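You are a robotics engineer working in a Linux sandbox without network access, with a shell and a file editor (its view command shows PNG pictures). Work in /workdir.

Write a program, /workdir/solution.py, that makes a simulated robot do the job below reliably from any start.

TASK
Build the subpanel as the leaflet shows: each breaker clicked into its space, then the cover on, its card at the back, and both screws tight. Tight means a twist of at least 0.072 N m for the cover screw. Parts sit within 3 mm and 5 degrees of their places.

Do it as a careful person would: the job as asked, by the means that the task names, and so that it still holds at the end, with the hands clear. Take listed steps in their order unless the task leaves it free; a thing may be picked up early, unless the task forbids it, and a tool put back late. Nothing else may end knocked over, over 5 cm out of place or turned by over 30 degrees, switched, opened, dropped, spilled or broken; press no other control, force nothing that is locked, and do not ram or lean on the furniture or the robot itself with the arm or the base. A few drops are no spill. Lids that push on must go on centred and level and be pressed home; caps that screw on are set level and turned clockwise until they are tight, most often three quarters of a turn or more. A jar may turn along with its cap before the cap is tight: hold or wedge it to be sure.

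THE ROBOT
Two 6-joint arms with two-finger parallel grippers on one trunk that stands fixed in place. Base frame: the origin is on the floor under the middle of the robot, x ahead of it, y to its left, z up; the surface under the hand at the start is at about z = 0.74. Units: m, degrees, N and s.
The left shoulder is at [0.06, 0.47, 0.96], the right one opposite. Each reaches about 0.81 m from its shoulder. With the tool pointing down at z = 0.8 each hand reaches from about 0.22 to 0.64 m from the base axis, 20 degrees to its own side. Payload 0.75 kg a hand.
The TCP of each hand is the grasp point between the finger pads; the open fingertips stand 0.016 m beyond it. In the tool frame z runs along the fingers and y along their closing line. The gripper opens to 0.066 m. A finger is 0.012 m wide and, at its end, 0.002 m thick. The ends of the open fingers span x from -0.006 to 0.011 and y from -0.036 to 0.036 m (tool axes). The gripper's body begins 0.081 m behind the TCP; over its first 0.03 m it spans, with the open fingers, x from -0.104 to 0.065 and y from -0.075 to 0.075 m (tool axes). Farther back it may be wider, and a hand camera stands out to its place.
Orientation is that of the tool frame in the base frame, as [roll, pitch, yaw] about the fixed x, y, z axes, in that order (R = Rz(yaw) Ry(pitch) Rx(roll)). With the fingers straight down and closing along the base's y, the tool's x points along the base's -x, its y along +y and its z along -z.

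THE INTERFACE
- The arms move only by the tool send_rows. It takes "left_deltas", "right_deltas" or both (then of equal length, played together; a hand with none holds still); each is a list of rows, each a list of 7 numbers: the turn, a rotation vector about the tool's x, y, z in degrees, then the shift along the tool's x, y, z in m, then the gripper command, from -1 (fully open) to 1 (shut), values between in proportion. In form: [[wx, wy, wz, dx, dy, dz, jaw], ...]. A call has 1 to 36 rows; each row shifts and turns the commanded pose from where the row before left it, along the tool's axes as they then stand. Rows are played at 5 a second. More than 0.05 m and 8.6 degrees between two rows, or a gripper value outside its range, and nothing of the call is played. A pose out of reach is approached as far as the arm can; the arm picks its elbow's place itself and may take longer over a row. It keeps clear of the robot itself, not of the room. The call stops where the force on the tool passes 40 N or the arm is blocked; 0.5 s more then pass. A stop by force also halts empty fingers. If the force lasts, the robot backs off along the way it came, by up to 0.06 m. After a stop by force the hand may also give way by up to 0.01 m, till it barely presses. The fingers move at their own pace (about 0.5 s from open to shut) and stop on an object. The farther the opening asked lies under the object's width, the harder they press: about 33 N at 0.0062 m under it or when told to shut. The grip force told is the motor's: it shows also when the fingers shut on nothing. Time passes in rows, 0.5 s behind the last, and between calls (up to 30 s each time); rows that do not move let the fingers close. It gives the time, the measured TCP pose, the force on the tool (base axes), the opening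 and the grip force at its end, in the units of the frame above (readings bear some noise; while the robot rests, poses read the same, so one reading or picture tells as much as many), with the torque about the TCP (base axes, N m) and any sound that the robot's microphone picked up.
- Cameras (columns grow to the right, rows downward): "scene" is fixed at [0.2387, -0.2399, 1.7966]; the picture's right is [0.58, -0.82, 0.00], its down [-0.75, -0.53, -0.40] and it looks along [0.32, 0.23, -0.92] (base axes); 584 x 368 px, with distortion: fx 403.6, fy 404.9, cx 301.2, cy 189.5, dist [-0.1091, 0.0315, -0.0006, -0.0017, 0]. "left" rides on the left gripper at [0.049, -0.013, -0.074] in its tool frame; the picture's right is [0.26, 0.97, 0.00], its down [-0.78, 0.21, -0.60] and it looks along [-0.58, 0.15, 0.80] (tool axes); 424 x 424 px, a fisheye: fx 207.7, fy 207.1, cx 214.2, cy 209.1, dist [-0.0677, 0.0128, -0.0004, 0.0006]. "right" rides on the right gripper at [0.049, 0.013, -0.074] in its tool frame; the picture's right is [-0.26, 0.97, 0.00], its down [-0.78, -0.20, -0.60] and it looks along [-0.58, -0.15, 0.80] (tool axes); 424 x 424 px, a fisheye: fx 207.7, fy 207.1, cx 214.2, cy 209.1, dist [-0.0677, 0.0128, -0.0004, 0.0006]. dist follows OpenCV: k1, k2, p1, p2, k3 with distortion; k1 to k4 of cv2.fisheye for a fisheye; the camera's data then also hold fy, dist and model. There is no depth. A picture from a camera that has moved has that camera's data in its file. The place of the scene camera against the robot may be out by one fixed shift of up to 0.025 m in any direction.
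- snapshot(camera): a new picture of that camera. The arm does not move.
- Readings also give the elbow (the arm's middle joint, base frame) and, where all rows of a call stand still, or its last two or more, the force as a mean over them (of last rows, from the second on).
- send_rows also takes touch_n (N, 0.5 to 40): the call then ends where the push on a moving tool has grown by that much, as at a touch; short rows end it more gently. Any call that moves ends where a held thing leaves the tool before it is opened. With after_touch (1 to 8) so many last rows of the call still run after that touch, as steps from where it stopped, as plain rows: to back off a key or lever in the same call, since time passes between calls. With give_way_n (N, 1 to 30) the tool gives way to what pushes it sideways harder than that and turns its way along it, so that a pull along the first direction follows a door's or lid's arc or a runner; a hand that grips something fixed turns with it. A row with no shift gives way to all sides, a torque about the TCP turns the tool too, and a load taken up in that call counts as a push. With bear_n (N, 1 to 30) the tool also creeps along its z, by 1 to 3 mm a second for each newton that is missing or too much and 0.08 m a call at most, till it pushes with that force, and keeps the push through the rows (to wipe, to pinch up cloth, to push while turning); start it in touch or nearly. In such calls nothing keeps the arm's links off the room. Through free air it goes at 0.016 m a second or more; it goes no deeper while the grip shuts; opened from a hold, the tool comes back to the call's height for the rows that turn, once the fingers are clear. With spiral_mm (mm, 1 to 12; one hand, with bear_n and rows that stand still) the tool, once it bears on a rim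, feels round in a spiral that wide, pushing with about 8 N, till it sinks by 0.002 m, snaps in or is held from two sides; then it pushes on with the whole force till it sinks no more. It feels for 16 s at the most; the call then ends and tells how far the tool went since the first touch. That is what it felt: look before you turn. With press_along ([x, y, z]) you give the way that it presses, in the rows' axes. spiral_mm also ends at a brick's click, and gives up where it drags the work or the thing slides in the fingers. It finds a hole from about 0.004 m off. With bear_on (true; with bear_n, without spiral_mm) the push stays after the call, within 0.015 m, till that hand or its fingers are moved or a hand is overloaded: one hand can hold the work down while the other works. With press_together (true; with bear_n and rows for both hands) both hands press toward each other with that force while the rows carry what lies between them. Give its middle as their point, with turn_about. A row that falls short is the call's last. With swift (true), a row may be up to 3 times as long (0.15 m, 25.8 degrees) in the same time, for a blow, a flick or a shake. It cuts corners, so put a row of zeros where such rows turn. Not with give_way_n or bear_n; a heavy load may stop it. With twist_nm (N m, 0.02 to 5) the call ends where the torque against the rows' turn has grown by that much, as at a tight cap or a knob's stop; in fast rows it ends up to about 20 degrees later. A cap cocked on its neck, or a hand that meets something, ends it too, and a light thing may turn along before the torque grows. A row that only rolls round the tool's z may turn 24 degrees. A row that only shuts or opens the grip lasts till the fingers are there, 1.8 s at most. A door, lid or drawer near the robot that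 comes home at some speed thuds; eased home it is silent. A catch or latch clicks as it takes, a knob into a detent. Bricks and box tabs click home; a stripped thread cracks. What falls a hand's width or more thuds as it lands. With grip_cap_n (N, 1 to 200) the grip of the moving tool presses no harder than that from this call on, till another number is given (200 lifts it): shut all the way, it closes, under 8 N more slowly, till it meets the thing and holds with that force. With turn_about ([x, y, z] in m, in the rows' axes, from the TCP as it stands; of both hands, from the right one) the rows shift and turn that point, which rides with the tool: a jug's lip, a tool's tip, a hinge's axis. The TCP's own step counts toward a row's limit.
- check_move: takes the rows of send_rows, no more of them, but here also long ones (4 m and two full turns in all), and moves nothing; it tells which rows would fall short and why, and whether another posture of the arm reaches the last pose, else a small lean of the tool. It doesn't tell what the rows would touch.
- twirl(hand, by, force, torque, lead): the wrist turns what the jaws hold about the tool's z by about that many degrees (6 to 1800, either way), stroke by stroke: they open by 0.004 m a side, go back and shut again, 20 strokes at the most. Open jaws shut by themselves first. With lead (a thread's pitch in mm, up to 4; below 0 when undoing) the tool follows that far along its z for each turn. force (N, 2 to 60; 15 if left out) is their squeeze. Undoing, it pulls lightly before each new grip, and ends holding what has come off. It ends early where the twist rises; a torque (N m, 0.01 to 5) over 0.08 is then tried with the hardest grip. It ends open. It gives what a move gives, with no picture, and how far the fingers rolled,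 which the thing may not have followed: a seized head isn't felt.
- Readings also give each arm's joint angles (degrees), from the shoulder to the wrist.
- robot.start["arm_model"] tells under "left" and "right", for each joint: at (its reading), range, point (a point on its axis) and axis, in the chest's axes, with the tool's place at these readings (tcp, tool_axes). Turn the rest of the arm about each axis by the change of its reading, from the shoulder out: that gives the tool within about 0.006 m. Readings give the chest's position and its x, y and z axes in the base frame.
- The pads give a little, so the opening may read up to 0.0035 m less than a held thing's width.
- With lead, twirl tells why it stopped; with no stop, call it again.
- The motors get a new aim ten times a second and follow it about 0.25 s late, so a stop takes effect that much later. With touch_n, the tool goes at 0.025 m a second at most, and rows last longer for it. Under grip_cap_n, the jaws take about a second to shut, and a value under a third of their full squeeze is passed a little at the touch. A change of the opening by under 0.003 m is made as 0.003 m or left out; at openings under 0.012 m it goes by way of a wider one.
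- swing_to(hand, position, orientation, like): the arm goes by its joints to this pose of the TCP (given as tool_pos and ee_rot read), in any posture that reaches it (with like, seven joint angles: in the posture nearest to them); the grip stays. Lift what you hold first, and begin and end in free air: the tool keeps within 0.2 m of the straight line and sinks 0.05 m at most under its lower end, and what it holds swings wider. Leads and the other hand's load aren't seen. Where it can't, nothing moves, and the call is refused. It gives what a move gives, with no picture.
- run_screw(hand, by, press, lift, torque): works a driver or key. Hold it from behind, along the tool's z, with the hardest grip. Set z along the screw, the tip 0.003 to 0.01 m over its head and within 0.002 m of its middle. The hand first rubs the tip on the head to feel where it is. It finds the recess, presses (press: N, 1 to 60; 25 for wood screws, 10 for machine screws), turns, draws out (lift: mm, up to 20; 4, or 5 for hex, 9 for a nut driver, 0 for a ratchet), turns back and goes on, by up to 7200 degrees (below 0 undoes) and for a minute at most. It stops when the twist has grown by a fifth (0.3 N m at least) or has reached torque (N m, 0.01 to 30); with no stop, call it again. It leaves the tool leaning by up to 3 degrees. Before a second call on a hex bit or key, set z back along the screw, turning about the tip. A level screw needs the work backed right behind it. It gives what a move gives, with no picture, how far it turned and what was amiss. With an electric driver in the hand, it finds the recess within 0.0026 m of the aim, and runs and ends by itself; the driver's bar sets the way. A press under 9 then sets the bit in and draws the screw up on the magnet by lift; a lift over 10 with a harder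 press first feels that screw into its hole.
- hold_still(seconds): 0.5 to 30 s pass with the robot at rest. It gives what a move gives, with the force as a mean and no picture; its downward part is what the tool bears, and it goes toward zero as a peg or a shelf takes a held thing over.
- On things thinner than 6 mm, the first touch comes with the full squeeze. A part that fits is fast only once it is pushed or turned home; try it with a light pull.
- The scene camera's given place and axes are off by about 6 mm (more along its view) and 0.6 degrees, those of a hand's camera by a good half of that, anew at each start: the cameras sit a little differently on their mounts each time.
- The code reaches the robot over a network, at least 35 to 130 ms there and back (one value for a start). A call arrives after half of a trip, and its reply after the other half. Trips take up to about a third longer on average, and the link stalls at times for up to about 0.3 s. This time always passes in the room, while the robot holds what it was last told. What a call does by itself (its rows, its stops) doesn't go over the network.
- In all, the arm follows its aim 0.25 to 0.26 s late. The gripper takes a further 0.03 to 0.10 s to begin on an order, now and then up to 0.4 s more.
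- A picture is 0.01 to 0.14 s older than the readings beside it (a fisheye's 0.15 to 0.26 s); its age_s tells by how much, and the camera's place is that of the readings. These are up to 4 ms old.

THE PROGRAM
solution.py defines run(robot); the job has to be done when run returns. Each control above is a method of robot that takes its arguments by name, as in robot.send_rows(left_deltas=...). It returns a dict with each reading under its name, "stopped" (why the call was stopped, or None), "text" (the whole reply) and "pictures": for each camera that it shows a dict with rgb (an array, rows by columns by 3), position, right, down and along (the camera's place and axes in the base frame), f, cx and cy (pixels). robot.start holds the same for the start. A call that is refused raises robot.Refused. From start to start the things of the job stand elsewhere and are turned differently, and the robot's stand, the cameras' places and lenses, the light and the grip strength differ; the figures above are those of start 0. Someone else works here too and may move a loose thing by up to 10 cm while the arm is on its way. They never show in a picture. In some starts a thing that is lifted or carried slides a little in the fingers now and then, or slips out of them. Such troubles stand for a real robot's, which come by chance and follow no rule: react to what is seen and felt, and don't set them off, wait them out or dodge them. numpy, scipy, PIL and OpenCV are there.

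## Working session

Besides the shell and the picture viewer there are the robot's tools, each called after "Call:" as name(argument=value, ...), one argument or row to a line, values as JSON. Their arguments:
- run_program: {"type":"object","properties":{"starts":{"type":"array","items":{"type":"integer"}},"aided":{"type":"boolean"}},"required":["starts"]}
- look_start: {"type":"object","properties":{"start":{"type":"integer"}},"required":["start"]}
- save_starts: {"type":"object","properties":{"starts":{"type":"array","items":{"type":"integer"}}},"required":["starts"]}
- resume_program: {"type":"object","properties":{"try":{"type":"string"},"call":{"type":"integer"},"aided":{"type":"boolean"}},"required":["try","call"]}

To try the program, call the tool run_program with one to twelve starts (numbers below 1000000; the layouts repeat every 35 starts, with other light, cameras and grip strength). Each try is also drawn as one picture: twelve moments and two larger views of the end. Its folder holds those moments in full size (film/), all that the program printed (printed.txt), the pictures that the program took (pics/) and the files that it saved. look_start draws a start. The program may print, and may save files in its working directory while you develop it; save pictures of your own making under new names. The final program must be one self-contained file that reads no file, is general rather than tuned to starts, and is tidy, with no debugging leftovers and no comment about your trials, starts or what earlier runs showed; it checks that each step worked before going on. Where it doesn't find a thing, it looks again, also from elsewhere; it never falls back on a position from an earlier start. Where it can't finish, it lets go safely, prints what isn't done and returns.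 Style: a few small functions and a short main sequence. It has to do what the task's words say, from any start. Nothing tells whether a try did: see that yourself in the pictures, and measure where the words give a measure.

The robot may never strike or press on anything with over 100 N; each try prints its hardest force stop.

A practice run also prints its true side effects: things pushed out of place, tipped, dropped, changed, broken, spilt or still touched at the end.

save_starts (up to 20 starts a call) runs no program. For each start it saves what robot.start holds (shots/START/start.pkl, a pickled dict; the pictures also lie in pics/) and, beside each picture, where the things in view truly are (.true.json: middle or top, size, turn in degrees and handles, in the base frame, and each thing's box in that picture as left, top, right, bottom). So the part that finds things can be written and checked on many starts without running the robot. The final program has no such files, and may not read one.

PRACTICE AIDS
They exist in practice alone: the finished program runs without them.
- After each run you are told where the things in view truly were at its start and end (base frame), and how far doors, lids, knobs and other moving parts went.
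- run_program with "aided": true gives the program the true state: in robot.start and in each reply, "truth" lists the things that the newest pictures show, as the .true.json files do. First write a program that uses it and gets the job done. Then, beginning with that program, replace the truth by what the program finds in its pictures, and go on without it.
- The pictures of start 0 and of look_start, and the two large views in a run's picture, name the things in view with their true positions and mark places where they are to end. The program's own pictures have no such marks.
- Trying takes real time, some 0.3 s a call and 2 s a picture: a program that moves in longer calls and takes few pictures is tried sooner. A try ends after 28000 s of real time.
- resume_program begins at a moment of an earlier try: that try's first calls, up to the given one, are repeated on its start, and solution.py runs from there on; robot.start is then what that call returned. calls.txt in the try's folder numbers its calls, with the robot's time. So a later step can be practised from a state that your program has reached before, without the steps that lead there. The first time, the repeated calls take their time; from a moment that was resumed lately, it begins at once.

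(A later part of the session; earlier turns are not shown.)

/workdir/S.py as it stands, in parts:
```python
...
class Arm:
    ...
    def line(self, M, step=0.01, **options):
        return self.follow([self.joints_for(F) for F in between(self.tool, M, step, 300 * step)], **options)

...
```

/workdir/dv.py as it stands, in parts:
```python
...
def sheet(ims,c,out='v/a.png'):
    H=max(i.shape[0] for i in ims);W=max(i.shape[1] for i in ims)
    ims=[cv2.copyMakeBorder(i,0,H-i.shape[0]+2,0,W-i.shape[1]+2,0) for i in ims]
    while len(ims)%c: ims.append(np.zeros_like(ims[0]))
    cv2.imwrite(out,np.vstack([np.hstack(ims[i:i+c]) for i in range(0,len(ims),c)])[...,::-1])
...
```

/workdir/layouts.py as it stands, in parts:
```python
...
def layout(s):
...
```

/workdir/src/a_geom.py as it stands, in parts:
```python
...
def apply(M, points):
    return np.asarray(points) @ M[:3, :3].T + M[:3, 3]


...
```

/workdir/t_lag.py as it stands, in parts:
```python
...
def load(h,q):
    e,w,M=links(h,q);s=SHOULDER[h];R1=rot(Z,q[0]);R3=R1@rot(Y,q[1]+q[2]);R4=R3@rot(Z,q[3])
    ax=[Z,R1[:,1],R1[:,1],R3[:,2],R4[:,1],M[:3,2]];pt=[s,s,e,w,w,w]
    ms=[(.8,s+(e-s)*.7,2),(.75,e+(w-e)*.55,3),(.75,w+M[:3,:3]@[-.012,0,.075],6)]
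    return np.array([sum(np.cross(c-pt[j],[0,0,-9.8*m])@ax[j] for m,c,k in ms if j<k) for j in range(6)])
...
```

```bash
cd /workdir; cat src/c_calib.py src/d_shapes.py
```

```text
# ---------------------------------------------------------------- calibration on the bench's grain

AREA = (0.22, 0.90, -0.72, 0.62)


def wooden(rgb):
    r, g, b = np.moveaxis(cv2.GaussianBlur(rgb, (0, 0), 1.0).astype(np.float32) + 1, -1, 0)
    return (r > 1.2 * b) & (g > 1.1 * b) & (r < 1.6 * g) & (r > 35)


def grain(view, cell):
    """The bench as this view shows it from above: fine contrast, and where that is bare wood."""
    points = grid(*AREA, cell).astype(np.float32)
    uv = view.pixels(points)
    rgb = sample(view.rgb, uv, cv2.INTER_CUBIC)
    away = points - view.camera[:3, 3]
    near = np.hypot(away[..., 0], away[..., 1]) < -1.5 * away[..., 2]
    wood = cv2.morphologyEx(wooden(rgb).astype(np.uint8), cv2.MORPH_CLOSE, np.ones((5, 5)))
    wood &= near & (norm(uv - view.centre, axis=-1) < 203)
    wood = cv2.erode(wood, np.ones((7, 7))).astype(np.float32)
    grey = np.log(rgb.sum(-1, dtype=np.float32) + 20)
    smooth = cv2.GaussianBlur(grey * wood, (0, 0), 4) / (cv2.GaussianBlur(wood, (0, 0), 4) + 1e-3)
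    return (cv2.GaussianBlur(grey, (0, 0), 0.8) - smooth) * wood, wood


def matched_patches(first, second, reach, step, half=18):
    """Yields a patch's cell in the first map, its cell in the second and the match's weight."""
    edge = half + reach
    both = cv2.blur(first[1] * second[1], (2 * half, 2 * half))
    for i, j in np.argwhere(both[edge:-edge:step, edge:-edge:step] > 0.8) * step + edge:
        score = cv2.matchTemplate(second[0][i - edge:i + edge + 1, j - edge:j + edge + 1],
                                  first[0][i - half:i + half + 1, j - half:j + half + 1],
                                  cv2.TM_CCORR_NORMED)
        a, b = np.unravel_index(score.argmax(), score.shape)
        if score[a, b] < 0.6 or min(a, b) == 0 or max(a, b) == 2 * reach:
            continue
        n = score[a - 1:a + 2, b - 1:b + 2].astype(float)
        mixed = (n[0, 2] + n[2, 0] - n[2, 2] - n[0, 0]) / 4
        bend = np.array([[2 * n[1, 1] - n[2, 1] - n[0, 1], mixed], [mixed, 2 * n[1, 1] - n[1, 2] - n[1, 0]]])
        sharp, axes = np.linalg.eigh(bend)
        if sharp[0] > 1e-4:
            fine = np.linalg.solve(bend, [n[2, 1] - n[0, 1], n[1, 2] - n[1, 0]]) / 2
            if norm(fine) < 2:
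                yield (i, j), fine + (i + a - reach, j + b - reach), (axes * np.sqrt(sharp / 0.1)).T


def grain_matches(views, cell, reach, step):
    """Pairs of rays, in their cameras' axes, that meet on the bench."""
    maps = [grain(view, cell) for view in views]
    found = []
    for i, j in itertools.combinations(range(len(views)), 2):
        for a, b, weight in matched_patches(maps[i], maps[j], reach, step):
            ends = [np.array([AREA[0] + u * cell, AREA[2] + v * cell, BENCH]) for u, v in (a, b)]
            found.append((i, j, apply(inv(views[i].camera), ends[0]), apply(inv(views[j].camera), ends[1]),
                          weight / cell))
    return [np.array(column) for column in zip(*found)]


def bench_hits(cameras, rays):
    """Where rays meet the bench, and how that moves with a camera's shift and turn."""
    d = np.einsum("nij,nj->ni", cameras[:, :3, :3], rays)
    v = d * ((BENCH - cameras[:, 2, 3]) / d[:, 2])[:, None]
    slide = np.eye(3) - d[:, :, None] / d[:, 2, None, None] * Z
    swing = np.radians(np.cross(np.eye(3), v[:, None, :]).transpose(0, 2, 1))
    return (cameras[:, :3, 3] + v)[:, :2], np.concatenate([slide, slide @ swing], 2)[:, :2]


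def posed(view, mount, error):
    """Sets a view's frames from six joint offsets and the mount's shift and turn."""
    view.tool = forward(view.hand, view.q + error[:6])
    view.camera = view.tool @ nudged(mount, error[6:])
    return view.camera


def fit_errors(views, mounts, errors, matches, spread):
    """Refines both arms' errors; each view may also stray a little on its own."""
    first, second, rays1, rays2, weight = matches
    count = 24 + 6 * len(views)
    expected = np.r_[np.tile([3.0] * 6 + [0.003] * 3 + [0.4] * 3, 2),
                     np.tile([0.0003] * 3 + [0.08] * 3, len(views))]
    x = np.r_[errors["left"], errors["right"], np.zeros(count - 24)]
    for tolerance in spread * np.array([10, 7, 5, 3, 2, 1.5, 1, 1, 1]):
        cameras, chain = [], np.zeros((len(views), 6, count))
        for n, view in enumerate(views):
            at = 12 * HANDS.index(view.hand)
            camera = posed(view, mounts[view.hand], x[at:at + 12])
            for k, step in enumerate(np.eye(12) * 1e-4):
                chain[n, :, at + k] = gap(camera, posed(view, mounts[view.hand], x[at:at + 12] + step)) * 1e4
            chain[n, :, 24 + 6 * n:30 + 6 * n] = np.eye(6)
            cameras.append(nudged(camera, x[24 + 6 * n:30 + 6 * n]))
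        cameras = np.array(cameras)
        (p1, move1), (p2, move2) = bench_hits(cameras[first], rays1), bench_hits(cameras[second], rays2)
        miss = np.einsum("nij,nj->ni", weight, p1 - p2)
        trust = 1 / (1 + (miss ** 2).sum(1) / tolerance ** 2) / tolerance
        J = (weight @ (move1 @ chain[first] - move2 @ chain[second]) * trust[:, None, None]).reshape(-1, count)
        x -= np.linalg.solve(J.T @ J + np.diag(expected ** -2.0),
                             J.T @ (miss * trust[:, None]).ravel() + x / expected ** 2)
    errors.update(left=x[:12], right=x[12:24])
    agreeing = norm(miss, axis=1) < 2 * spread
    return np.bincount(np.r_[first[agreeing], second[agreeing]], minlength=len(views))


def calibrate(views, mounts, errors):
    """Finds the joint offsets and camera mounts; returns each view's count of agreeing matches."""
    for cell, reach, step, spread in ((0.002, 24, 16, 1), (0.002, 8, 16, 0.5), (0.00125, 4, 24, 0.4)):
        for view in views:
            posed(view, mounts[view.hand], errors[view.hand])
        support = fit_errors(views, mounts, errors, grain_matches(views, cell, reach, step), spread)
    for view in views:
        posed(view, mounts[view.hand], errors[view.hand])
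    return support



# ---------------------------------------------------------------- shapes (sizes in mm; x to the back, y to the left)

PAINTS = {"wood": (190, 160, 110), "dark": (59, 57, 52), "white": (207, 200, 174), "steel": (145, 146, 137),
          "floor": (70, 65, 55), "black": (27, 24, 21), "metal": (105, 100, 90), "copper": (110, 65, 35),
          "orange": (209, 122, 63), "red": (170, 62, 54), "blue": (62, 95, 145), "yellow": (175, 132, 40),
          "green": (54, 109, 61), "pine": (200, 155, 95)}
PAINT = {name: number for number, name in enumerate(PAINTS)}
HIDDEN = len(PAINTS)
MURKY = [PAINT["dark"], PAINT["floor"], PAINT["black"]]


def block(paint, x, y, z):
    """A box; each extent is a pair of limits or a half size."""
    return paint, list(itertools.product(*[(-e, e) if np.isscalar(e) else e for e in (x, y, z)]))


def rod(paint, radius, z, x=0, y=0):
    angles = np.radians(np.arange(0, 360, 30))
    return paint, [(x + radius * np.cos(a), y + radius * np.sin(a), end) for a in angles for end in z]


class Solid:
    """A union of convex parts, with points along their edges."""

    def __init__(self, parts, spacing=3):
        planes, points, tangents = [], [], []
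        for _, corners in parts:
            hull = ConvexHull(np.array(corners) / 1000)
            planes.append(np.unique(hull.equations.round(6) + 0.0, axis=0))
            for facet, (others, ends) in enumerate(zip(hull.neighbors, hull.simplices)):
                for k, other in enumerate(others):
                    if other > facet and hull.equations[facet, :3] @ hull.equations[other, :3] < 0.999:
                        a, b = hull.points[np.delete(ends, k)]
                        count = max(1, round(1000 * norm(b - a) / spacing))
                        points.append(a + (b - a) * (np.arange(count)[:, None] + 0.5) / count)
                        tangents.append(np.tile(unit(b - a), (count, 1)))
        self.planes = np.vstack(planes)
        self.starts = np.cumsum([0] + [len(p) for p in planes[:-1]])
        self.paints = np.array([PAINT.get(paint, HIDDEN) for paint, _ in parts])
        self.corners = np.vstack([corners for _, corners in parts]) / 1000
        self.middle = (self.corners.min(0) + self.corners.max(0)) / 2
        self.half = self.corners.max(0) - self.middle
        self.radius = norm(self.corners - self.middle, axis=1).max()
        outside = self.distance(np.vstack(points)) > -1e-4
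        self.points, self.tangents = np.vstack(points)[outside], np.vstack(tangents)[outside]
        self.shell = np.vstack([self.corners, self.points[::max(1, round(12 / spacing))]])

    def distance(self, points):
        heights = points @ self.planes[:, :3].T + self.planes[:, 3]
        return np.maximum.reduceat(heights, self.starts, axis=1).min(1)

    def cast(self, origins, rays):
        """How far each ray goes till it hits, and the paint there."""
        speed = rays @ self.planes[:, :3].T + 1e-12
        t = -(origins @ self.planes[:, :3].T + self.planes[:, 3]) / speed
        enter = np.maximum.reduceat(np.where(speed < 0, t, 0), self.starts, axis=1)
        leave = np.minimum.reduceat(np.where(speed > 0, t, np.inf), self.starts, axis=1)
        enter[enter >= leave] = np.inf
        return enter.min(1), self.paints[enter.argmin(1)]


@functools.lru_cache(None)
def breaker_solid(colour):
    w = 25 if colour == "green" else 12.3
    return Solid([block("dark", 35.5, w - 2, (0, 14)), block("dark", 37.1, w, (14, 58.5)),
                  block("dark", 21.5, w - 0.2, (58.5, 70.6)), block("white", 20.6, w + 0.2, (23.5, 48.8)),
                  block(colour, (-16.7, -3.6), w - 3.5, (70.6, 81)), block(colour, (23.1, 36.7), w - 1.6, (57, 58.8))])


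BOSS, RIM = 122, 74
SPACES = 25.4 * (3.5 - np.arange(8))
BOX = Solid([block("floor", 79, 134, (0, 3)), block("black", 40.3, 104, (3, 18.5))]
            + [block("steel", (77.2 * s, 79.7 * s), 134.5, (0, RIM)) for s in (1, -1)]
            + [block("steel", 79.7, (132 * s, 134.5 * s), (0, RIM)) for s in (1, -1)]
            + [rod("steel", 10.2, (RIM - 3, RIM), y=BOSS * s) for s in (1, -1)]
            + [rod("dark", 2, (RIM - 3, RIM + 0.1), y=BOSS * s) for s in (1, -1)]
            + [block("copper", (15.3, 30.2), (y - 2.3, y + 2.3), (17, 24)) for y in SPACES], 4)
COVER = Solid([block("steel", (23.3 * s, 84 * s), 139, (7, 9)) for s in (1, -1)]
              + [block("steel", 24, (102.8 * s, 139 * s), (7, 9)) for s in (1, -1)]
              + [block("steel", (82 * s, 84 * s), 139, (0, 7)) for s in (1, -1)]
              + [block("steel", 84, (137 * s, 139 * s), (0, 7)) for s in (1, -1)]
              + [block("white", (29.5, 66.5), 102.8, (8, 9.2)), block("orange", (-67, -38), (-110.5, -51), (8, 9.2)),
                 block("dark", (-54.5, -46), 21, (9, 32))]
              + [block("dark", 3, (BOSS * s - 3, BOSS * s + 3), (8, 9.1)) for s in (1, -1)], 4)
SCREW = Solid([rod("metal", 2, (0, 18.5)), rod("metal", 4.3, (18.5, 22))], 1)
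HOLDER = Solid([block("pine", 19, 40, (0, 19))] + [rod("dark", 2, (15, 19.1), y=20 * s) for s in (1, -1)])
DRIVER = Solid([rod("metal", 3, (-102, 5)), rod("orange", 14, (5, 30)), rod("dark", 15.5, (30, 92)),
                rod("orange", 13, (92, 102))])


def finger_parts(opening, grown=0.0):
    sections = ((16.5 + grown, 6, 2), (-50, 30, 24), (-75, 30, 24))
    return [("hand", [(3 + a * (half + grown), s * (opening / 2 + b), z) for z, half, thick in sections
                      for a in (1, -1) for b in (-grown, thick + grown)]) for s in (1, -1)]


@functools.lru_cache(None)
def fingers(opening):
    """What the fingers may hide, in the tool frame."""
    return Solid(finger_parts(opening, 1.5), 20)


@functools.lru_cache(None)
def hand_solid(opening):
    """The fingers as they are and the rest of the hand with 5 mm to spare, in the tool frame."""
    housing = [(x, y, z) for x, z in ((-110, -112), (-99, -87), (-70, -83), (-35, -90), (-35, -130), (-82, -142))
               for y in (-27, 27)]
    return Solid(finger_parts(opening) + [block("hand", (-40, 38), 80, (-130, -72)), ("hand", housing),
                                          block("hand", (30, 70), 32, (-115, -70)),
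                                          block("hand", 42, 42, (-240, -130))], 9)


class Thing:
    def __init__(self, name, solid, pose):
        self.name, self.solid, self.pose = name, solid, pose

    @property
    def middle(self):
        return apply(self.pose, self.solid.middle)

    @property
    def lowest(self):
        return (self.solid.corners @ self.pose[2, :3]).min() + self.pose[2, 3]

    def at(self, pose):
        return Thing(self.name, self.solid, pose)

    def room(self, others, enough=0.03):
        """The least distance to any of the others, up to `enough`."""
        for other in others:
            if norm(self.middle - other.middle) < self.solid.radius + other.solid.radius + enough:
                for a, b in ((self, other), (other, self)):
                    points = apply(inv(b.pose) @ a.pose, a.solid.shell)
                    points = points[(abs(points - b.solid.middle) < b.solid.half + enough).all(1)]
                    enough = min(enough, b.solid.distance(points).min()) if len(points) else enough
        return enough


def hand_at(M, opening):
    return Thing("hand", hand_solid(round(opening * 1000)), M)
```

```bash
cd /workdir; cat src/e_fit.py src/g_plan.py; cat ex.py
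```

```text
# ---------------------------------------------------------------- fitting shapes to pictures

TONE = np.array([[1 / 3, 1 / 3, 1 / 3], [2, 0, -2], [-1, 2, -1]], np.float32).T
ON_BENCH = np.array([0.02, 0.02, 0.001, 0.3, 0.3, 20])
IN_HAND = np.array([0.004, 0.0008, 0.004, 1, 8, 1])


def tone(rgb):
    """Log brightness and two log colour contrasts."""
    return np.log(np.asarray(rgb, np.float32) + 20) @ TONE


TONES = tone(list(PAINTS.values()) + [(0, 0, 0)])


def trace(view, rays, things):
    """Depth, paint and owner (-1: the bench) of what these rays of a view should meet."""
    eye = view.camera[:3, 3]
    depth = (BENCH - eye[2]) / np.minimum(rays[:, 2], -1e-3)
    x, y, _ = (eye + rays * depth[:, None]).T
    paint = np.where((x > AREA[0]) & (x < AREA[1]) & (y > -0.85) & (y < AREA[3]), PAINT["wood"], HIDDEN)
    owner = np.full(len(rays), -1)
    for number, thing in enumerate(things + [Thing("hand", fingers(round(view.opening * 1000)), view.tool)]):
        near = np.flatnonzero(norm(np.cross(rays, thing.middle - eye), axis=1) < thing.solid.radius)
        if len(near):
            t, hit = thing.solid.cast(apply(inv(thing.pose), eye), rays[near] @ thing.pose[:3, :3])
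            first = t < depth[near]
            depth[near[first]], paint[near[first]], owner[near[first]] = t[first], hit[first], number
    paint[rays @ view.camera[:3, 2] < 0.53] = HIDDEN
    return depth, paint, owner


def outline(thing, view, others):
    """The thing's edge points where the paint changes in this view: points, normals in the picture, contrasts."""
    points, tangents = apply(thing.pose, thing.solid.points), thing.solid.tangents @ thing.pose[:3, :3].T
    away = points - view.camera[:3, 3]
    across = np.cross(unit(away), tangents)
    (d1, p1, o1), (d2, p2, o2) = (trace(view, unit(away + s * unit(across)), [thing] + others) for s in (1e-4, -1e-4))
    keep = (p1 != p2) & (np.maximum(p1, p2) < HIDDEN) & (abs(np.minimum(d1, d2) - norm(away, axis=1)) < 0.002)
    keep &= ((o1 == 0) | (o2 == 0)) & (norm(across, axis=1) > 0.3) & ~(np.isin(p1, MURKY) & np.isin(p2, MURKY))
    uv = view.pixels(points[keep])
    along = unit(view.pixels(points[keep] + 1e-4 * tangents[keep]) - uv)
    side = view.pixels(points[keep] + 1e-4 * across[keep]) - uv
    return points[keep], unit(side - along * (side * along).sum(1, keepdims=True)), (TONES[p1] - TONES[p2])[keep]


def edge_strength(view, uv, normals, contrasts, offsets):
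    """How much of the expected contrast shows at each offset along each normal."""
    steps = np.arange(offsets[0] - 3, offsets[-1] + 3.1, 0.5)
    profile = sample(view.tones, uv[:, None] + steps[:, None] * normals[:, None])
    profile = np.einsum("nkc,nc->nk", profile, contrasts) / ((contrasts ** 2).sum(1, keepdims=True) + 0.05)
    kernel = (steps[:, None] - offsets) * np.exp(-(steps[:, None] - offsets) ** 2 / 2)
    return np.clip(profile @ (2.6 * kernel / abs(kernel).sum(0)), 0, 1.5)


def refine(thing, views, others=(), loose=ON_BENCH, about=None, reach=(10, 4, 3)):
    """Moves a thing's pose till its edges lie on those in the views; gives the share of them that was found."""
    about = shift(*thing.middle) if about is None else about
    start, x, found = inv(about) @ thing.pose, np.zeros(6), np.zeros(1)
    others = [other for other in others if other is not thing]
    for pixels in reach:
        offsets, strength, J = np.arange(-pixels, pixels + 0.1, 0.5), [], []
        for view in views:
            points, normals, contrasts = outline(thing, view, others)
            if len(points) > 3:
                uv, own = view.pixels(points), apply(inv(thing.pose), points)
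                strength.append(edge_strength(view, uv, normals, contrasts, offsets))
                moved = [view.pixels(apply(about @ nudged(np.eye(4), x + d) @ start, own)) for d in np.eye(6) * 1e-4]
                J.append(((moved - uv) * normals).sum(2).T * 1e4)
        if not J:
            return 0.0
        strength, J, dx = np.vstack(strength) ** 2, np.vstack(J), np.zeros(6)
        for width in np.geomspace(pixels / 2, 1, 14):
            belief = strength * np.exp(-((offsets - (J @ dx)[:, None]) / width) ** 2 / 2)
            found = belief.sum(1) / (belief.sum(1) + 0.4)
            weighted = J.T * found * min(1, 60 / len(J)) / width ** 2 * 4
            dx = np.linalg.solve(weighted @ J + np.diag(loose ** -2.0),
                                 weighted @ (belief @ offsets / (belief.sum(1) + 1e-9)) - x / loose ** 2)
        x = x + dx
        thing.pose = about @ nudged(np.eye(4), x) @ start
    return found.mean()


# ---------------------------------------------------------------- grips, places and ways

LIMITS = np.array([[-120, -80, 12, -135, 14, -168], [120, 67, 160, 135, 122, 168]])
REACH = 0.596
CLEAR_HEIGHT = BENCH + 0.12
TIP = shift(0.003, 0, 0.0165)
SPOTS = grid(0.27, 0.62, -0.57, 0.49, 0.03).reshape(-1, 3)

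Grip = collections.namedtuple("Grip", "frame width opening")


def pinch(tip, across, tilt, width, spare, onward=0.0):
    """A grip in a thing's frame (mm): the fingers close along the heading `across` and tilt about that line."""
    R = rot(Z, across - 90) @ DOWN @ rot(Y, tilt)
    tip = np.array(tip) + onward * R[:, 2] * [1, 1, 0] + 6 * abs(R[2, 0]) * Z
    return Grip(frame(R, tip / 1000) @ inv(TIP), width / 1000, (width + spare) / 1000)


def nose_grips(breaker, tilts):
    """Grips on the ends of a breaker's nose that keep the fingers off its shoulders."""
    half = 1000 * breaker.solid.half[1]
    depth = min(20, half + 6)
    return [pinch((0, 0, 60.3 + depth * max(0, 0.36 - 1 / np.tan(np.radians(abs(tilt) + 1e-3)))),
                  across, tilt, 43, 15, depth - half) for tilt in tilts for across in (0, 180)]


def either_way(tilts):
    return [s * tilt for tilt in tilts for s in ((1, -1) if tilt else (1,))]


def reaches(arm, M):
    if not 0.25 < stretch(arm.hand, M) < REACH or M[0, 3] - WRIST * M[0, 2] < 0.14:
        return False
    q = arm.joints_for(M)
    return (q > LIMITS[0]).all() and (q < LIMITS[1]).all()


def backed(M, distance):
    return M @ shift(0, 0, -distance)


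def raised(hand, M, height):
    """A tool frame lifted, and drawn toward the shoulder if the arm is too short for that."""
    wrist = M[:3, 3] - WRIST * M[:3, 2] + height * Z - SHOULDER[hand]
    pull = min(0, np.sqrt(REACH ** 2 - wrist[2] ** 2) / norm(wrist[:2]) - 1)
    return shift(*(pull * wrist[:2]), height) @ M


def can_grip(arm, thing, grip, others, margin=0.003):
    """Whether the open hand reaches this grip and has room on its way to it."""
    M = thing.pose @ grip.frame
    if not (reaches(arm, M) and reaches(arm, backed(M, 0.035))) or hand_at(M, grip.opening).lowest < BENCH + 0.001:
        return False
    ways = [M, backed(M, 0.035), raised(arm.hand, M, 0.04), raised(arm.hand, backed(M, 0.035), 0.04)]
    return all(hand_at(F, grip.opening).room(others, margin) >= margin for F in ways)


def overhead(arm, M, load, things):
    """A tool frame moved up, and inward where need be, till the hand and its load clear everything."""
    for _ in range(20):
        parts = [hand_at(M, OPEN)] + [thing.at(M @ inv(grip.frame)) for thing, grip in load]
        short = CLEAR_HEIGHT - min(part.lowest for part in parts)
        if short < 0.001 and all(part.room(things, 0.02) >= 0.02 for part in parts):
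            break
        inward = 0.015 * unit((SHOULDER[arm.hand] - M[:3, 3]) * [1, 1, 0])
        M = raised(arm.hand, M, short) if short >= 0.001 else shift(*inward) @ M
    return M


def route(arm, M, load, things):
    """Joint angles from where the arm is, up, across and down to a tool frame."""
    def joints(F):
        return np.clip(arm.joints_for(F), LIMITS[0] - 3, LIMITS[1] + 3)
    A, B = overhead(arm, arm.tool, load, things), overhead(arm, M, load, things)
    count = int(abs(joints(B) - joints(A)).max() / 4) + 2
    across = [overhead(arm, forward(arm.hand, q + arm.error[:6]), load, things)
              for q in np.linspace(joints(A), joints(B), count)[1:]]
    return [joints(F) for F in between(arm.tool, A, 0.02) + across + between(B, M, 0.015)]


def vantage(arm, point, distance, things, slant=0):
    """A tool frame clear of everything from which the hand's camera sees a point well, or None."""
    for lean in (5, 15, 25, 35, 45, 55):
        M = pointing(arm.hand, point, lean, slant)
        camera = M @ arm.mount
        M[:3, 3] += point - distance * unit(camera[:3, 2] - 0.5 * camera[:3, 1]) - camera[:3, 3]
        M = overhead(arm, M, [], things)
        if reaches(arm, M):
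            return M
    return None


def resting(thing, spot, yaw, up=None):
    """The thing on the bench at a spot, turned by `yaw`; `up` is the direction in its own frame that points up."""
    R = thing.pose[:3, :3] if up is None else Rotation.align_vectors([Z], [up])[0].as_matrix()
    placed = thing.at(frame(rot(Z, yaw) @ R))
    return placed.at(shift(*(spot - placed.middle)[:2], BENCH - placed.lowest) @ placed.pose)


def free_spots(others, home):
    """Spots on the bench, the roomy ones near `home` first."""
    room = np.min([other.solid.distance(apply(inv(other.pose), SPOTS + 0.005 * Z)) for other in others], axis=0)
    order = np.argsort(0.12 * norm(SPOTS[:, :2] - home, axis=1) - np.minimum(room, 0.11))
    return SPOTS[order][room[order] > 0.035]


def find_place(arm, thing, grip, up, others, spots, good, keep_out=()):
    """A place on the bench where this arm can set the thing down, and that `good` accepts."""
    turned = [resting(thing, np.zeros(3), yaw, up) for yaw in range(0, 360, 15)]
    for spot in spots:
        places = [option.at(shift(*spot[:2], 0) @ option.pose) for option in turned]
        places = [place for place in places if reaches(arm, place.pose @ grip.frame)]
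        for place in sorted(places, key=lambda p: abs(arm.joints_for(p.pose @ grip.frame)[3:] - [0, 60, 0]) @ [1, 1, 0.2]):
            if place.room(others + list(keep_out), 0.02) >= 0.02 and can_grip(arm, place, grip, others, 0.012) \
                    and good(place):
                return place
    return None
"""experiment helpers"""
from S import *
import pickle
LOG=open('log.txt','w')
def log(*a): print(*a,file=LOG,flush=True)
np.set_printoptions(precision=4,suppress=True,linewidth=170)
V=[]
def arms(robot,s=0):
    L,R=Arm(robot,'left'),Arm(robot,'right')
    V0,m,err=pickle.load(open(f'/workdir/runs/006_start{s}/views.pkl','rb'))
    L.error,R.error=err['left'],err['right'];L.mount,R.mount=m['left'],m['right']
    return L,R
def go(a,M):
    q1=a.joints_for(M);n=int(abs(q1-a.q).max()/4)+1
    assert stretch(a.hand,M)<.603,stretch(a.hand,M)
    a.follow(np.linspace(a.q,q1,n+1)[1:])
def look(a,tag=''):
    v=a.look();v.tag=tag;V.append(v);pickle.dump(V,open('views.pkl','wb'));return v
def truth(robot,names,cam='scene'):
    for t in robot.snapshot(camera=cam).get('truth',[]):
        if any(n in t['name'] for n in names): log('  truth',t['name'],t['centre'],t['yaw'],t['tilt'])
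def closeup(a,p,dist,le,si,ro,tag,zmin=.86):
    M=pointing(a.hand,p,le,si,ro);C=M@a.mount
    d=unit(C[:3,2]-.5*C[:3,1]);M[:3,3]+=np.array(p)-d*dist-C[:3,3]
    q=inverse(a.hand,M)
    if stretch(a.hand,M)>.6 or M[2,3]<zmin or not 10<q[4]<120 or abs(q[5])>168: log('skip',tag,le,si,ro,stretch(a.hand,M),M[2,3],q);return
    go(a,shift(0,0,.02)@M if stretch(a.hand,shift(0,0,.02)@M)<.6 else M);a.line(M);look(a,tag)
TIP=shift(.003,0,.0165)
up=lambda M,h:shift(0,0,h)@M
def lying(x,y,yaw,side,w): return frame(rot(Z,yaw+90*side)@rot(X,90*side),[x,y,BENCH+w/2])@shift(0,0,-.04)
def nose(tilt,flip,tip):
    return frame(rot(X,tilt)@rot(Z,90*flip)@DOWN,tip)@inv(TIP)
MM=np.array([1000,1000,1000,1,1,1])
def tell(a,M=None,tag=''):
    r=a.reply;t=r['text'];ex=[l for l in t.split('\n') if not l.startswith(('left_','right_','chest','t:'))]
    log(tag,'t',r['t'],None if M is None else (gap(M,a.tool)*MM).round(1),'F',a.force,'w',a.opening,r['stopped'] or '',ex or '')
def inhand(a,th,G,others,tag):
    v=look(a,tag);th.pose=v.tool@inv(G);p0=th.pose;f=refine(th,[v],others,IN_HAND,v.tool@TIP)
    log(tag,'inhand',round(f,2),(gap(inv(v.tool)@p0,inv(v.tool)@th.pose)*MM).round(1));v.things=[th.at(th.pose)]+[o.at(o.pose) for o in others]
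    return inv(th.pose)@v.tool,v
def seen(a,th,others,tag,**k):
    v=look(a,tag);p0=th.pose;f=refine(th,[v],others,**k);log(tag,'seen',th.name,round(f,2),(gap(p0,th.pose)*MM).round(1));v.things=[th.at(th.pose)]+[o.at(o.pose) for o in others]
def save(): pickle.dump(V,open('views.pkl','wb'))
```

```bash
cd /workdir; cat dv.py layouts.py build.py solution.py; cat shots/0/pics/*scene.true.json | head -c 3500; ls runs/006_start0 runs/011_start0
```

```text
import pickle
from S import *
np.set_printoptions(precision=4,suppress=True,linewidth=170)
def views(s): return pickle.load(open(f'runs/006_start{s}/views.pkl','rb'))[0]
def zoom(v,pts,half,sc,segs=(),gamma=1.):
    c=np.round(v.pixels(np.asarray(pts,float).reshape(-1,3)).mean(0)).astype(int)
    im=cv2.warpAffine(v.rgb,np.array([[sc,0,(half-c[0])*sc],[0,sc,(half-c[1])*sc]],float),(2*half*sc,2*half*sc),flags=cv2.INTER_CUBIC)
    im=(255*(im/255.)**gamma).astype(np.uint8)
    for a,b in segs:
        uv=(v.pixels(np.linspace(a,b,12))-c+half)*sc
        cv2.polylines(im,[np.round(uv*16).astype(np.int32)],False,(0,255,0),1,cv2.LINE_AA,4)
    return im
def rect(v,M,x0,x1,y0,y1,res,gamma=1.,tick=.01):
    x,y=np.meshgrid(np.arange(x0,x1,res),np.arange(y1,y0,-res))
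    im=sample(v.rgb,v.pixels(apply(M,np.stack([x,y,0*x],-1))),cv2.INTER_CUBIC)
    im=(255*(im/255.)**gamma).astype(np.uint8)
    if tick:
      for a in np.arange(np.ceil(x0/tick)*tick,x1,tick):
        for b in np.arange(np.ceil(y0/tick)*tick,y1,tick):
            cv2.circle(im,(round((a-x0)/res),round((y1-b)/res)),2 if abs(a)<1e-6 or abs(b)<1e-6 else 1,(0,255,0),-1)
    return im
def sheet(ims,c,out='v/a.png'):
    H=max(i.shape[0] for i in ims);W=max(i.shape[1] for i in ims)
    ims=[cv2.copyMakeBorder(i,0,H-i.shape[0]+2,0,W-i.shape[1]+2,0) for i in ims]
    while len(ims)%c: ims.append(np.zeros_like(ims[0]))
    cv2.imwrite(out,np.vstack([np.hstack(ims[i:i+c]) for i in range(0,len(ims),c)])[...,::-1])
def fmask(v,grow=4):
    m=np.zeros(v.rgb.shape[:2],np.uint8)
    for s in(1,-1):
        w=v.opening/2
        P=np.array([[.003+a*hw,s*(w+t*b),z] for z,hw,t in((.0165,.006,.002),(-.05,.03,.024),(-.075,.03,.024)) for a in(1,-1) for b in(0,1)])
        Q=np.concatenate([np.linspace(a,b,6) for a in P for b in P])
        cv2.fillConvexPoly(m,cv2.convexHull(v.pixels(apply(v.tool,Q)).round().astype(np.int32)),1)
    m=cv2.dilate(m,np.ones((2*grow+1,)*2));y,x=np.mgrid[:424,:424]
    return (m==0)&(np.hypot(x-v.centre[0],y-v.centre[1])<205)
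def ortho(Vs,M,x0,x1,y0,y1,res,gamma=1.,tick=.01,med=False):
    x,y=np.meshgrid(np.arange(x0,x1,res),np.arange(y1,y0,-res));P=apply(M,np.stack([x,y,0*x],-1));I=[];W=[]
    for v in Vs:
        uv=v.pixels(P);I.append(sample(v.rgb,uv,cv2.INTER_CUBIC).astype(np.float32));W.append(sample(fmask(v).astype(np.float32),uv)/norm(P-v.camera[:3,3],axis=-1)**3)
    I=np.array(I);W=np.array(W)[...,None];im=(I*W).sum(0)/(W.sum(0)+1e-6)
    im=(255*np.clip(im/255.,0,1)**gamma).astype(np.uint8)
    if tick:
      for a in np.arange(np.ceil(x0/tick)*tick,x1,tick):
        for b in np.arange(np.ceil(y0/tick)*tick,y1,tick):
            cv2.circle(im,(round((a-x0)/res),round((y1-b)/res)),1 if abs(a)<1e-6 or abs(b)<1e-6 else 0,(0,255,0),-1)
    return im
def overlay(v,ths,half=None,sc=3,gamma=.7,others=(),at=None):
    t=ths[0];c=np.round(v.pixels(t.middle if at is None else np.array(at))).astype(int)
    if half is None: half=int(207*t.solid.radius/norm(t.middle-v.camera[:3,3])*1.1)+6;sc=max(1,round(150/half))
    im=cv2.warpAffine(v.rgb,np.array([[sc,0,(half-c[0])*sc],[0,sc,(half-c[1])*sc]],float),(2*half*sc,2*half*sc),flags=cv2.INTER_CUBIC)
    im=(255*(im/255.)**gamma).astype(np.uint8)
    for t in ths:
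        P,n,_=outline(t,v,[o for o in list(ths)+list(others) if o is not t])
        for u in (v.pixels(P)-c+half)*sc: cv2.circle(im,tuple(np.round(u).astype(int).tolist()),1 if sc>1 else 0,(0,255,0) ,-1)
    return im
def lying(x,y,yaw,side,w):
    # yaw: heading of the breaker's top
    return frame(rot(Z,yaw+90*side)@rot(X,90*side),[x,y,BENCH+w/2])@shift(0,0,-.04)
"""true layouts as Things, for offline planner tests"""
from dv import *
import json,glob
class FakeArm:
    def __init__(s,h,err=None): s.hand=h;s.error=np.zeros(12) if err is None else err
    def joints_for(s,M): return inverse(s.hand,M)-s.error[:6]
def layout(s):
    T={}
    for f in glob.glob(f'shots/{s}/pics/*.true.json'):
        for t in json.load(open(f))['things']: T[(t['name'],tuple(t['centre']))]=t
    th=[]
    for t in T.values():
        c=np.array(t['centre']);n=t['name']
        if 'breaker' in n:
            col='green' if 'double' in n else 'red'
            th.append(Thing(col,breaker_solid(col),lying(c[0],c[1],t['yaw']+180,-1,t['size'][0]) if t['tilt']>45 else frame(rot(Z,t['yaw']+90),[c[0],c[1],.74])))
        elif n=='panel cover': th.append(Thing('cover',COVER,frame(rot(Z,t['yaw']+90),[c[0],c[1],.74])))
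        elif 'box' in n: th.append(Thing('box',BOX,frame(rot(Z,t['yaw']+90),[c[0],c[1],.74])))
        elif 'driver' in n: th.append(Thing('driver',DRIVER,frame(rot(Z,t['yaw']+180)@rot(Y,90),c)))
        elif 'holder' in n: th.append(Thing('holder',HOLDER,frame(rot(Z,t['yaw']+90),[c[0],c[1],.74])))
    return th
import glob,sys
src=''.join(open(f).read() for f in sorted(glob.glob('/workdir/src/*.py')))
open('/workdir/S.py','w').write(src)
import sys; sys.path.insert(0,'/workdir')
from ex import *
def run(robot):
    robot.start.setdefault('pictures',{})
    for h in HANDS: robot.start['pictures'].setdefault(h,robot.snapshot(camera=h)['pictures'][h])
    L,R=arms(robot);L.sync();R.sync()
    old=pickle.load(open('/workdir/v/things.pkl','rb'))[0]
    red=Thing('red',breaker_solid('red'),old[5].pose);blue=Thing('blue',breaker_solid('blue'),old[3].pose)
    box=Thing('box',BOX,frame(rot(Z,2),[.4151,-.1061,.74]))
    def insert(b,G,space):
        T=box.pose@shift(0,SPACES[space]/1000,.03)
        go(R,up(T@G,.075));R.line(T@G);G,v=inhand(R,b,G,[box],'over');p0=box.pose
        f=refine(box,[v],[b]);log('box',f,gap(p0,box.pose)*MM)
        T=box.pose@shift(0,SPACES[space]/1000,.021);R.line(T@G);R.settle(T@G);tell(R,T@G,'settled')
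        G,v=inhand(R,b,G,[box],'over2');refine(box,[v],[b]);log('rel',(gap(T,b.pose)*MM).round(1))
        for h in (18,15,12,9,6,3):
            T=box.pose@shift(0,SPACES[space]/1000,h/1000);R.line(T@G,free=False);tell(R,T@G,'h%d'%h)
        inhand(R,b,G,[box],'down');log('rel',(gap(T,b.pose)*MM).round(1))
        for n in (8,16,25):
            R.take(robot.send_rows(right_deltas=[[0]*6+[R.jaw]]*8,bear_n=n));tell(R,T@G,'bear%d'%n)
        inhand(R,b,G,[box],'pressed');log('rel',(gap(T,b.pose)*MM).round(1));truth(robot,['single','box'],'right')
        R.sync();R.grip(.056);R.line(up(R.tool,.06));seen(R,b,[box],'after',loose=np.array([.005]*3+[2]*3));log('rel',(gap(T,b.pose)*MM).round(1))
    def pick(b,G,tag):
        R.grip(.06);go(R,up(b.pose@G@shift(0,0,-.04),.08));R.line(b.pose@G@shift(0,0,-.04));seen(R,b,[],tag)
        R.line(b.pose@G@shift(0,0,-.015));R.settle(b.pose@G@shift(0,0,-.015));seen(R,b,[],tag);R.line(b.pose@G);R.settle(b.pose@G);tell(R,b.pose@G,'at')
        R.grip(0);tell(R,b.pose@G,'shut');R.line(up(R.tool,.1));return inhand(R,b,G,[],'lifted')[0]
    G=pick(red,nose(0,1,[0,0,.0605]),'red');insert(red,G,7)
    for fl in (1,-1):
        for ti in (-55,55):
            M=blue.pose@nose(ti,fl,[0,.007*np.sign(ti),.0635]);log(fl,ti,M[:3,2],M[:3,0],stretch('right',M),inverse('right',M))
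    save()
{"time_s": 0.0, "things": [{"name": "panel cover", "centre": [0.714, 0.253, 0.756], "size": [0.278, 0.168, 0.033], "yaw": -107.0, "tilt": 0, "foot_top_z": [0.74, 0.773], "box": [211, 79, 310, 171]}, {"name": "double breaker", "centre": [0.686, -0.311, 0.765], "size": [0.05, 0.076, 0.083], "yaw": -64.0, "tilt": 90, "foot_top_z": [0.74, 0.79], "box": [404, 213, 439, 248]}, {"name": "single breaker", "centre": [0.526, 0.136, 0.752], "size": [0.025, 0.076, 0.083], "yaw": 10.0, "tilt": 90, "foot_top_z": [0.74, 0.765], "box": [237, 171, 270, 205]}, {"name": "single breaker", "centre": [0.524, -0.308, 0.752], "size": [0.025, 0.076, 0.083], "yaw": -4.0, "tilt": 90, "foot_top_z": [0.74, 0.765], "box": [372, 259, 411, 298]}, {"name": "single breaker", "centre": [0.415, 0.16, 0.752], "size": [0.025, 0.076, 0.083], "yaw": -102.0, "tilt": 90, "foot_top_z": [0.74, 0.765], "box": [205, 200, 240, 236]}, {"name": "single breaker", "centre": [0.529, -0.392, 0.782], "size": [0.025, 0.076, 0.083], "yaw": -98.0, "tilt": 0, "foot_top_z": [0.74, 0.823], "box": [406, 279, 436, 312]}, {"name": "single breaker", "centre": [0.532, 0.278, 0.752], "size": [0.025, 0.076, 0.083], "yaw": -2.0, "tilt": 90, "foot_top_z": [0.74, 0.765], "box": [200, 143, 233, 176]}, {"name": "single breaker", "centre": [0.549, -0.47, 0.752], "size": [0.025, 0.076, 0.083], "yaw": 169.0, "tilt": 90, "foot_top_z": [0.74, 0.765], "box": [427, 292, 466, 331]}, {"name": "panel screwdriver", "centre": [0.465, -0.1, 0.755], "size": [0.204, 0.034, 0.031], "yaw": -112.0, "tilt": 0, "foot_top_z": [0.74, 0.771], "handles": [[0.485, -0.048, 0.755]], "box": [290, 227, 332, 288]}, {"name": "subpanel box", "centre": [0.62, -0.1, 0.777], "size": [0.27, 0.16, 0.074], "yaw": -90.0, "tilt": 0, "foot_top_z": [0.74, 0.814], "box": [283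, 152, 403, 260]}]}runs/006_start0:
calls.txt
film
film.png
log.pkl
mosaic.png
pics
printed.txt
sfm.pkl
solution.py
views.pkl

runs/011_start0:
calls.txt
film
film.png
log.txt
pics
printed.txt
solution.py
views.pkl
```

View /workdir/start0/pics/000_scene.png

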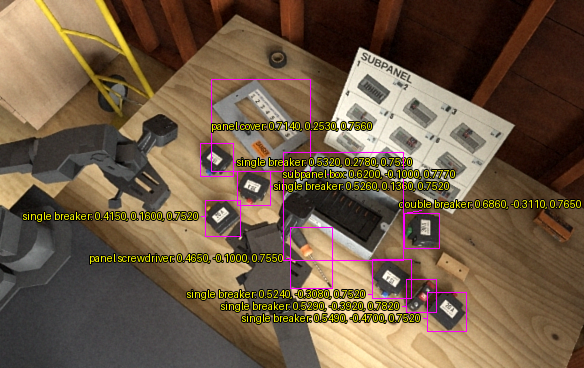

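```bash
cd /workdir; cat > t1.py <<'E'
from layouts import *
ims=[]
sc=270
def px(p): return np.round(np.c_[(0.62-p[:,1])*sc,(0.9-p[:,0])*sc]).astype(np.int32)
for s in range(35):
    im=np.full((int(.72*sc),int(1.3*sc),3),235,np.uint8)
    for h in HANDS:
        c=px(SHOULDER[h][None])[0]
        cv2.circle(im,tuple(c.tolist()),int(.596*sc),(180,180,255),1);cv2.circle(im,tuple(c.tolist()),int(.74*sc),(255,180,180),1)
    for t in layout(s):
        col={'green':(0,150,0),'red':(200,0,0),'cover':(120,120,120),'box':(0,0,0),'driver':(255,120,0),'holder':(150,100,0)}[t.name]
        P=apply(t.pose,t.solid.corners);cv2.polylines(im,[cv2.convexHull(px(P))],True,col,1)
        if t.name in('green','red'):
            a=px(np.array([t.middle,apply(t.pose,[0,0,.085])]));cv2.line(im,tuple(a[0].tolist()),tuple(a[1].tolist()),col,1)
        if t.name=='cover': cv2.circle(im,tuple(px(apply(t.pose,[[-.05,0,0]]))[0].tolist()),3,(0,0,0),-1)
    for f in glob.glob(f'shots/{s}/pics/*.true.json'):
        for t in json.load(open(f))['things']:
            if 'cover screw' in t['name'] or t['name'].endswith('screw'): cv2.circle(im,tuple(px(np.array([t['centre']]))[0].tolist()),2,(0,0,255),-1)
    cv2.putText(im,str(s),(3,14),0,.5,(0,0,0));ims.append(im)
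sheet(ims,5)
E
python3 t1.py
```

```text
(no output)
```

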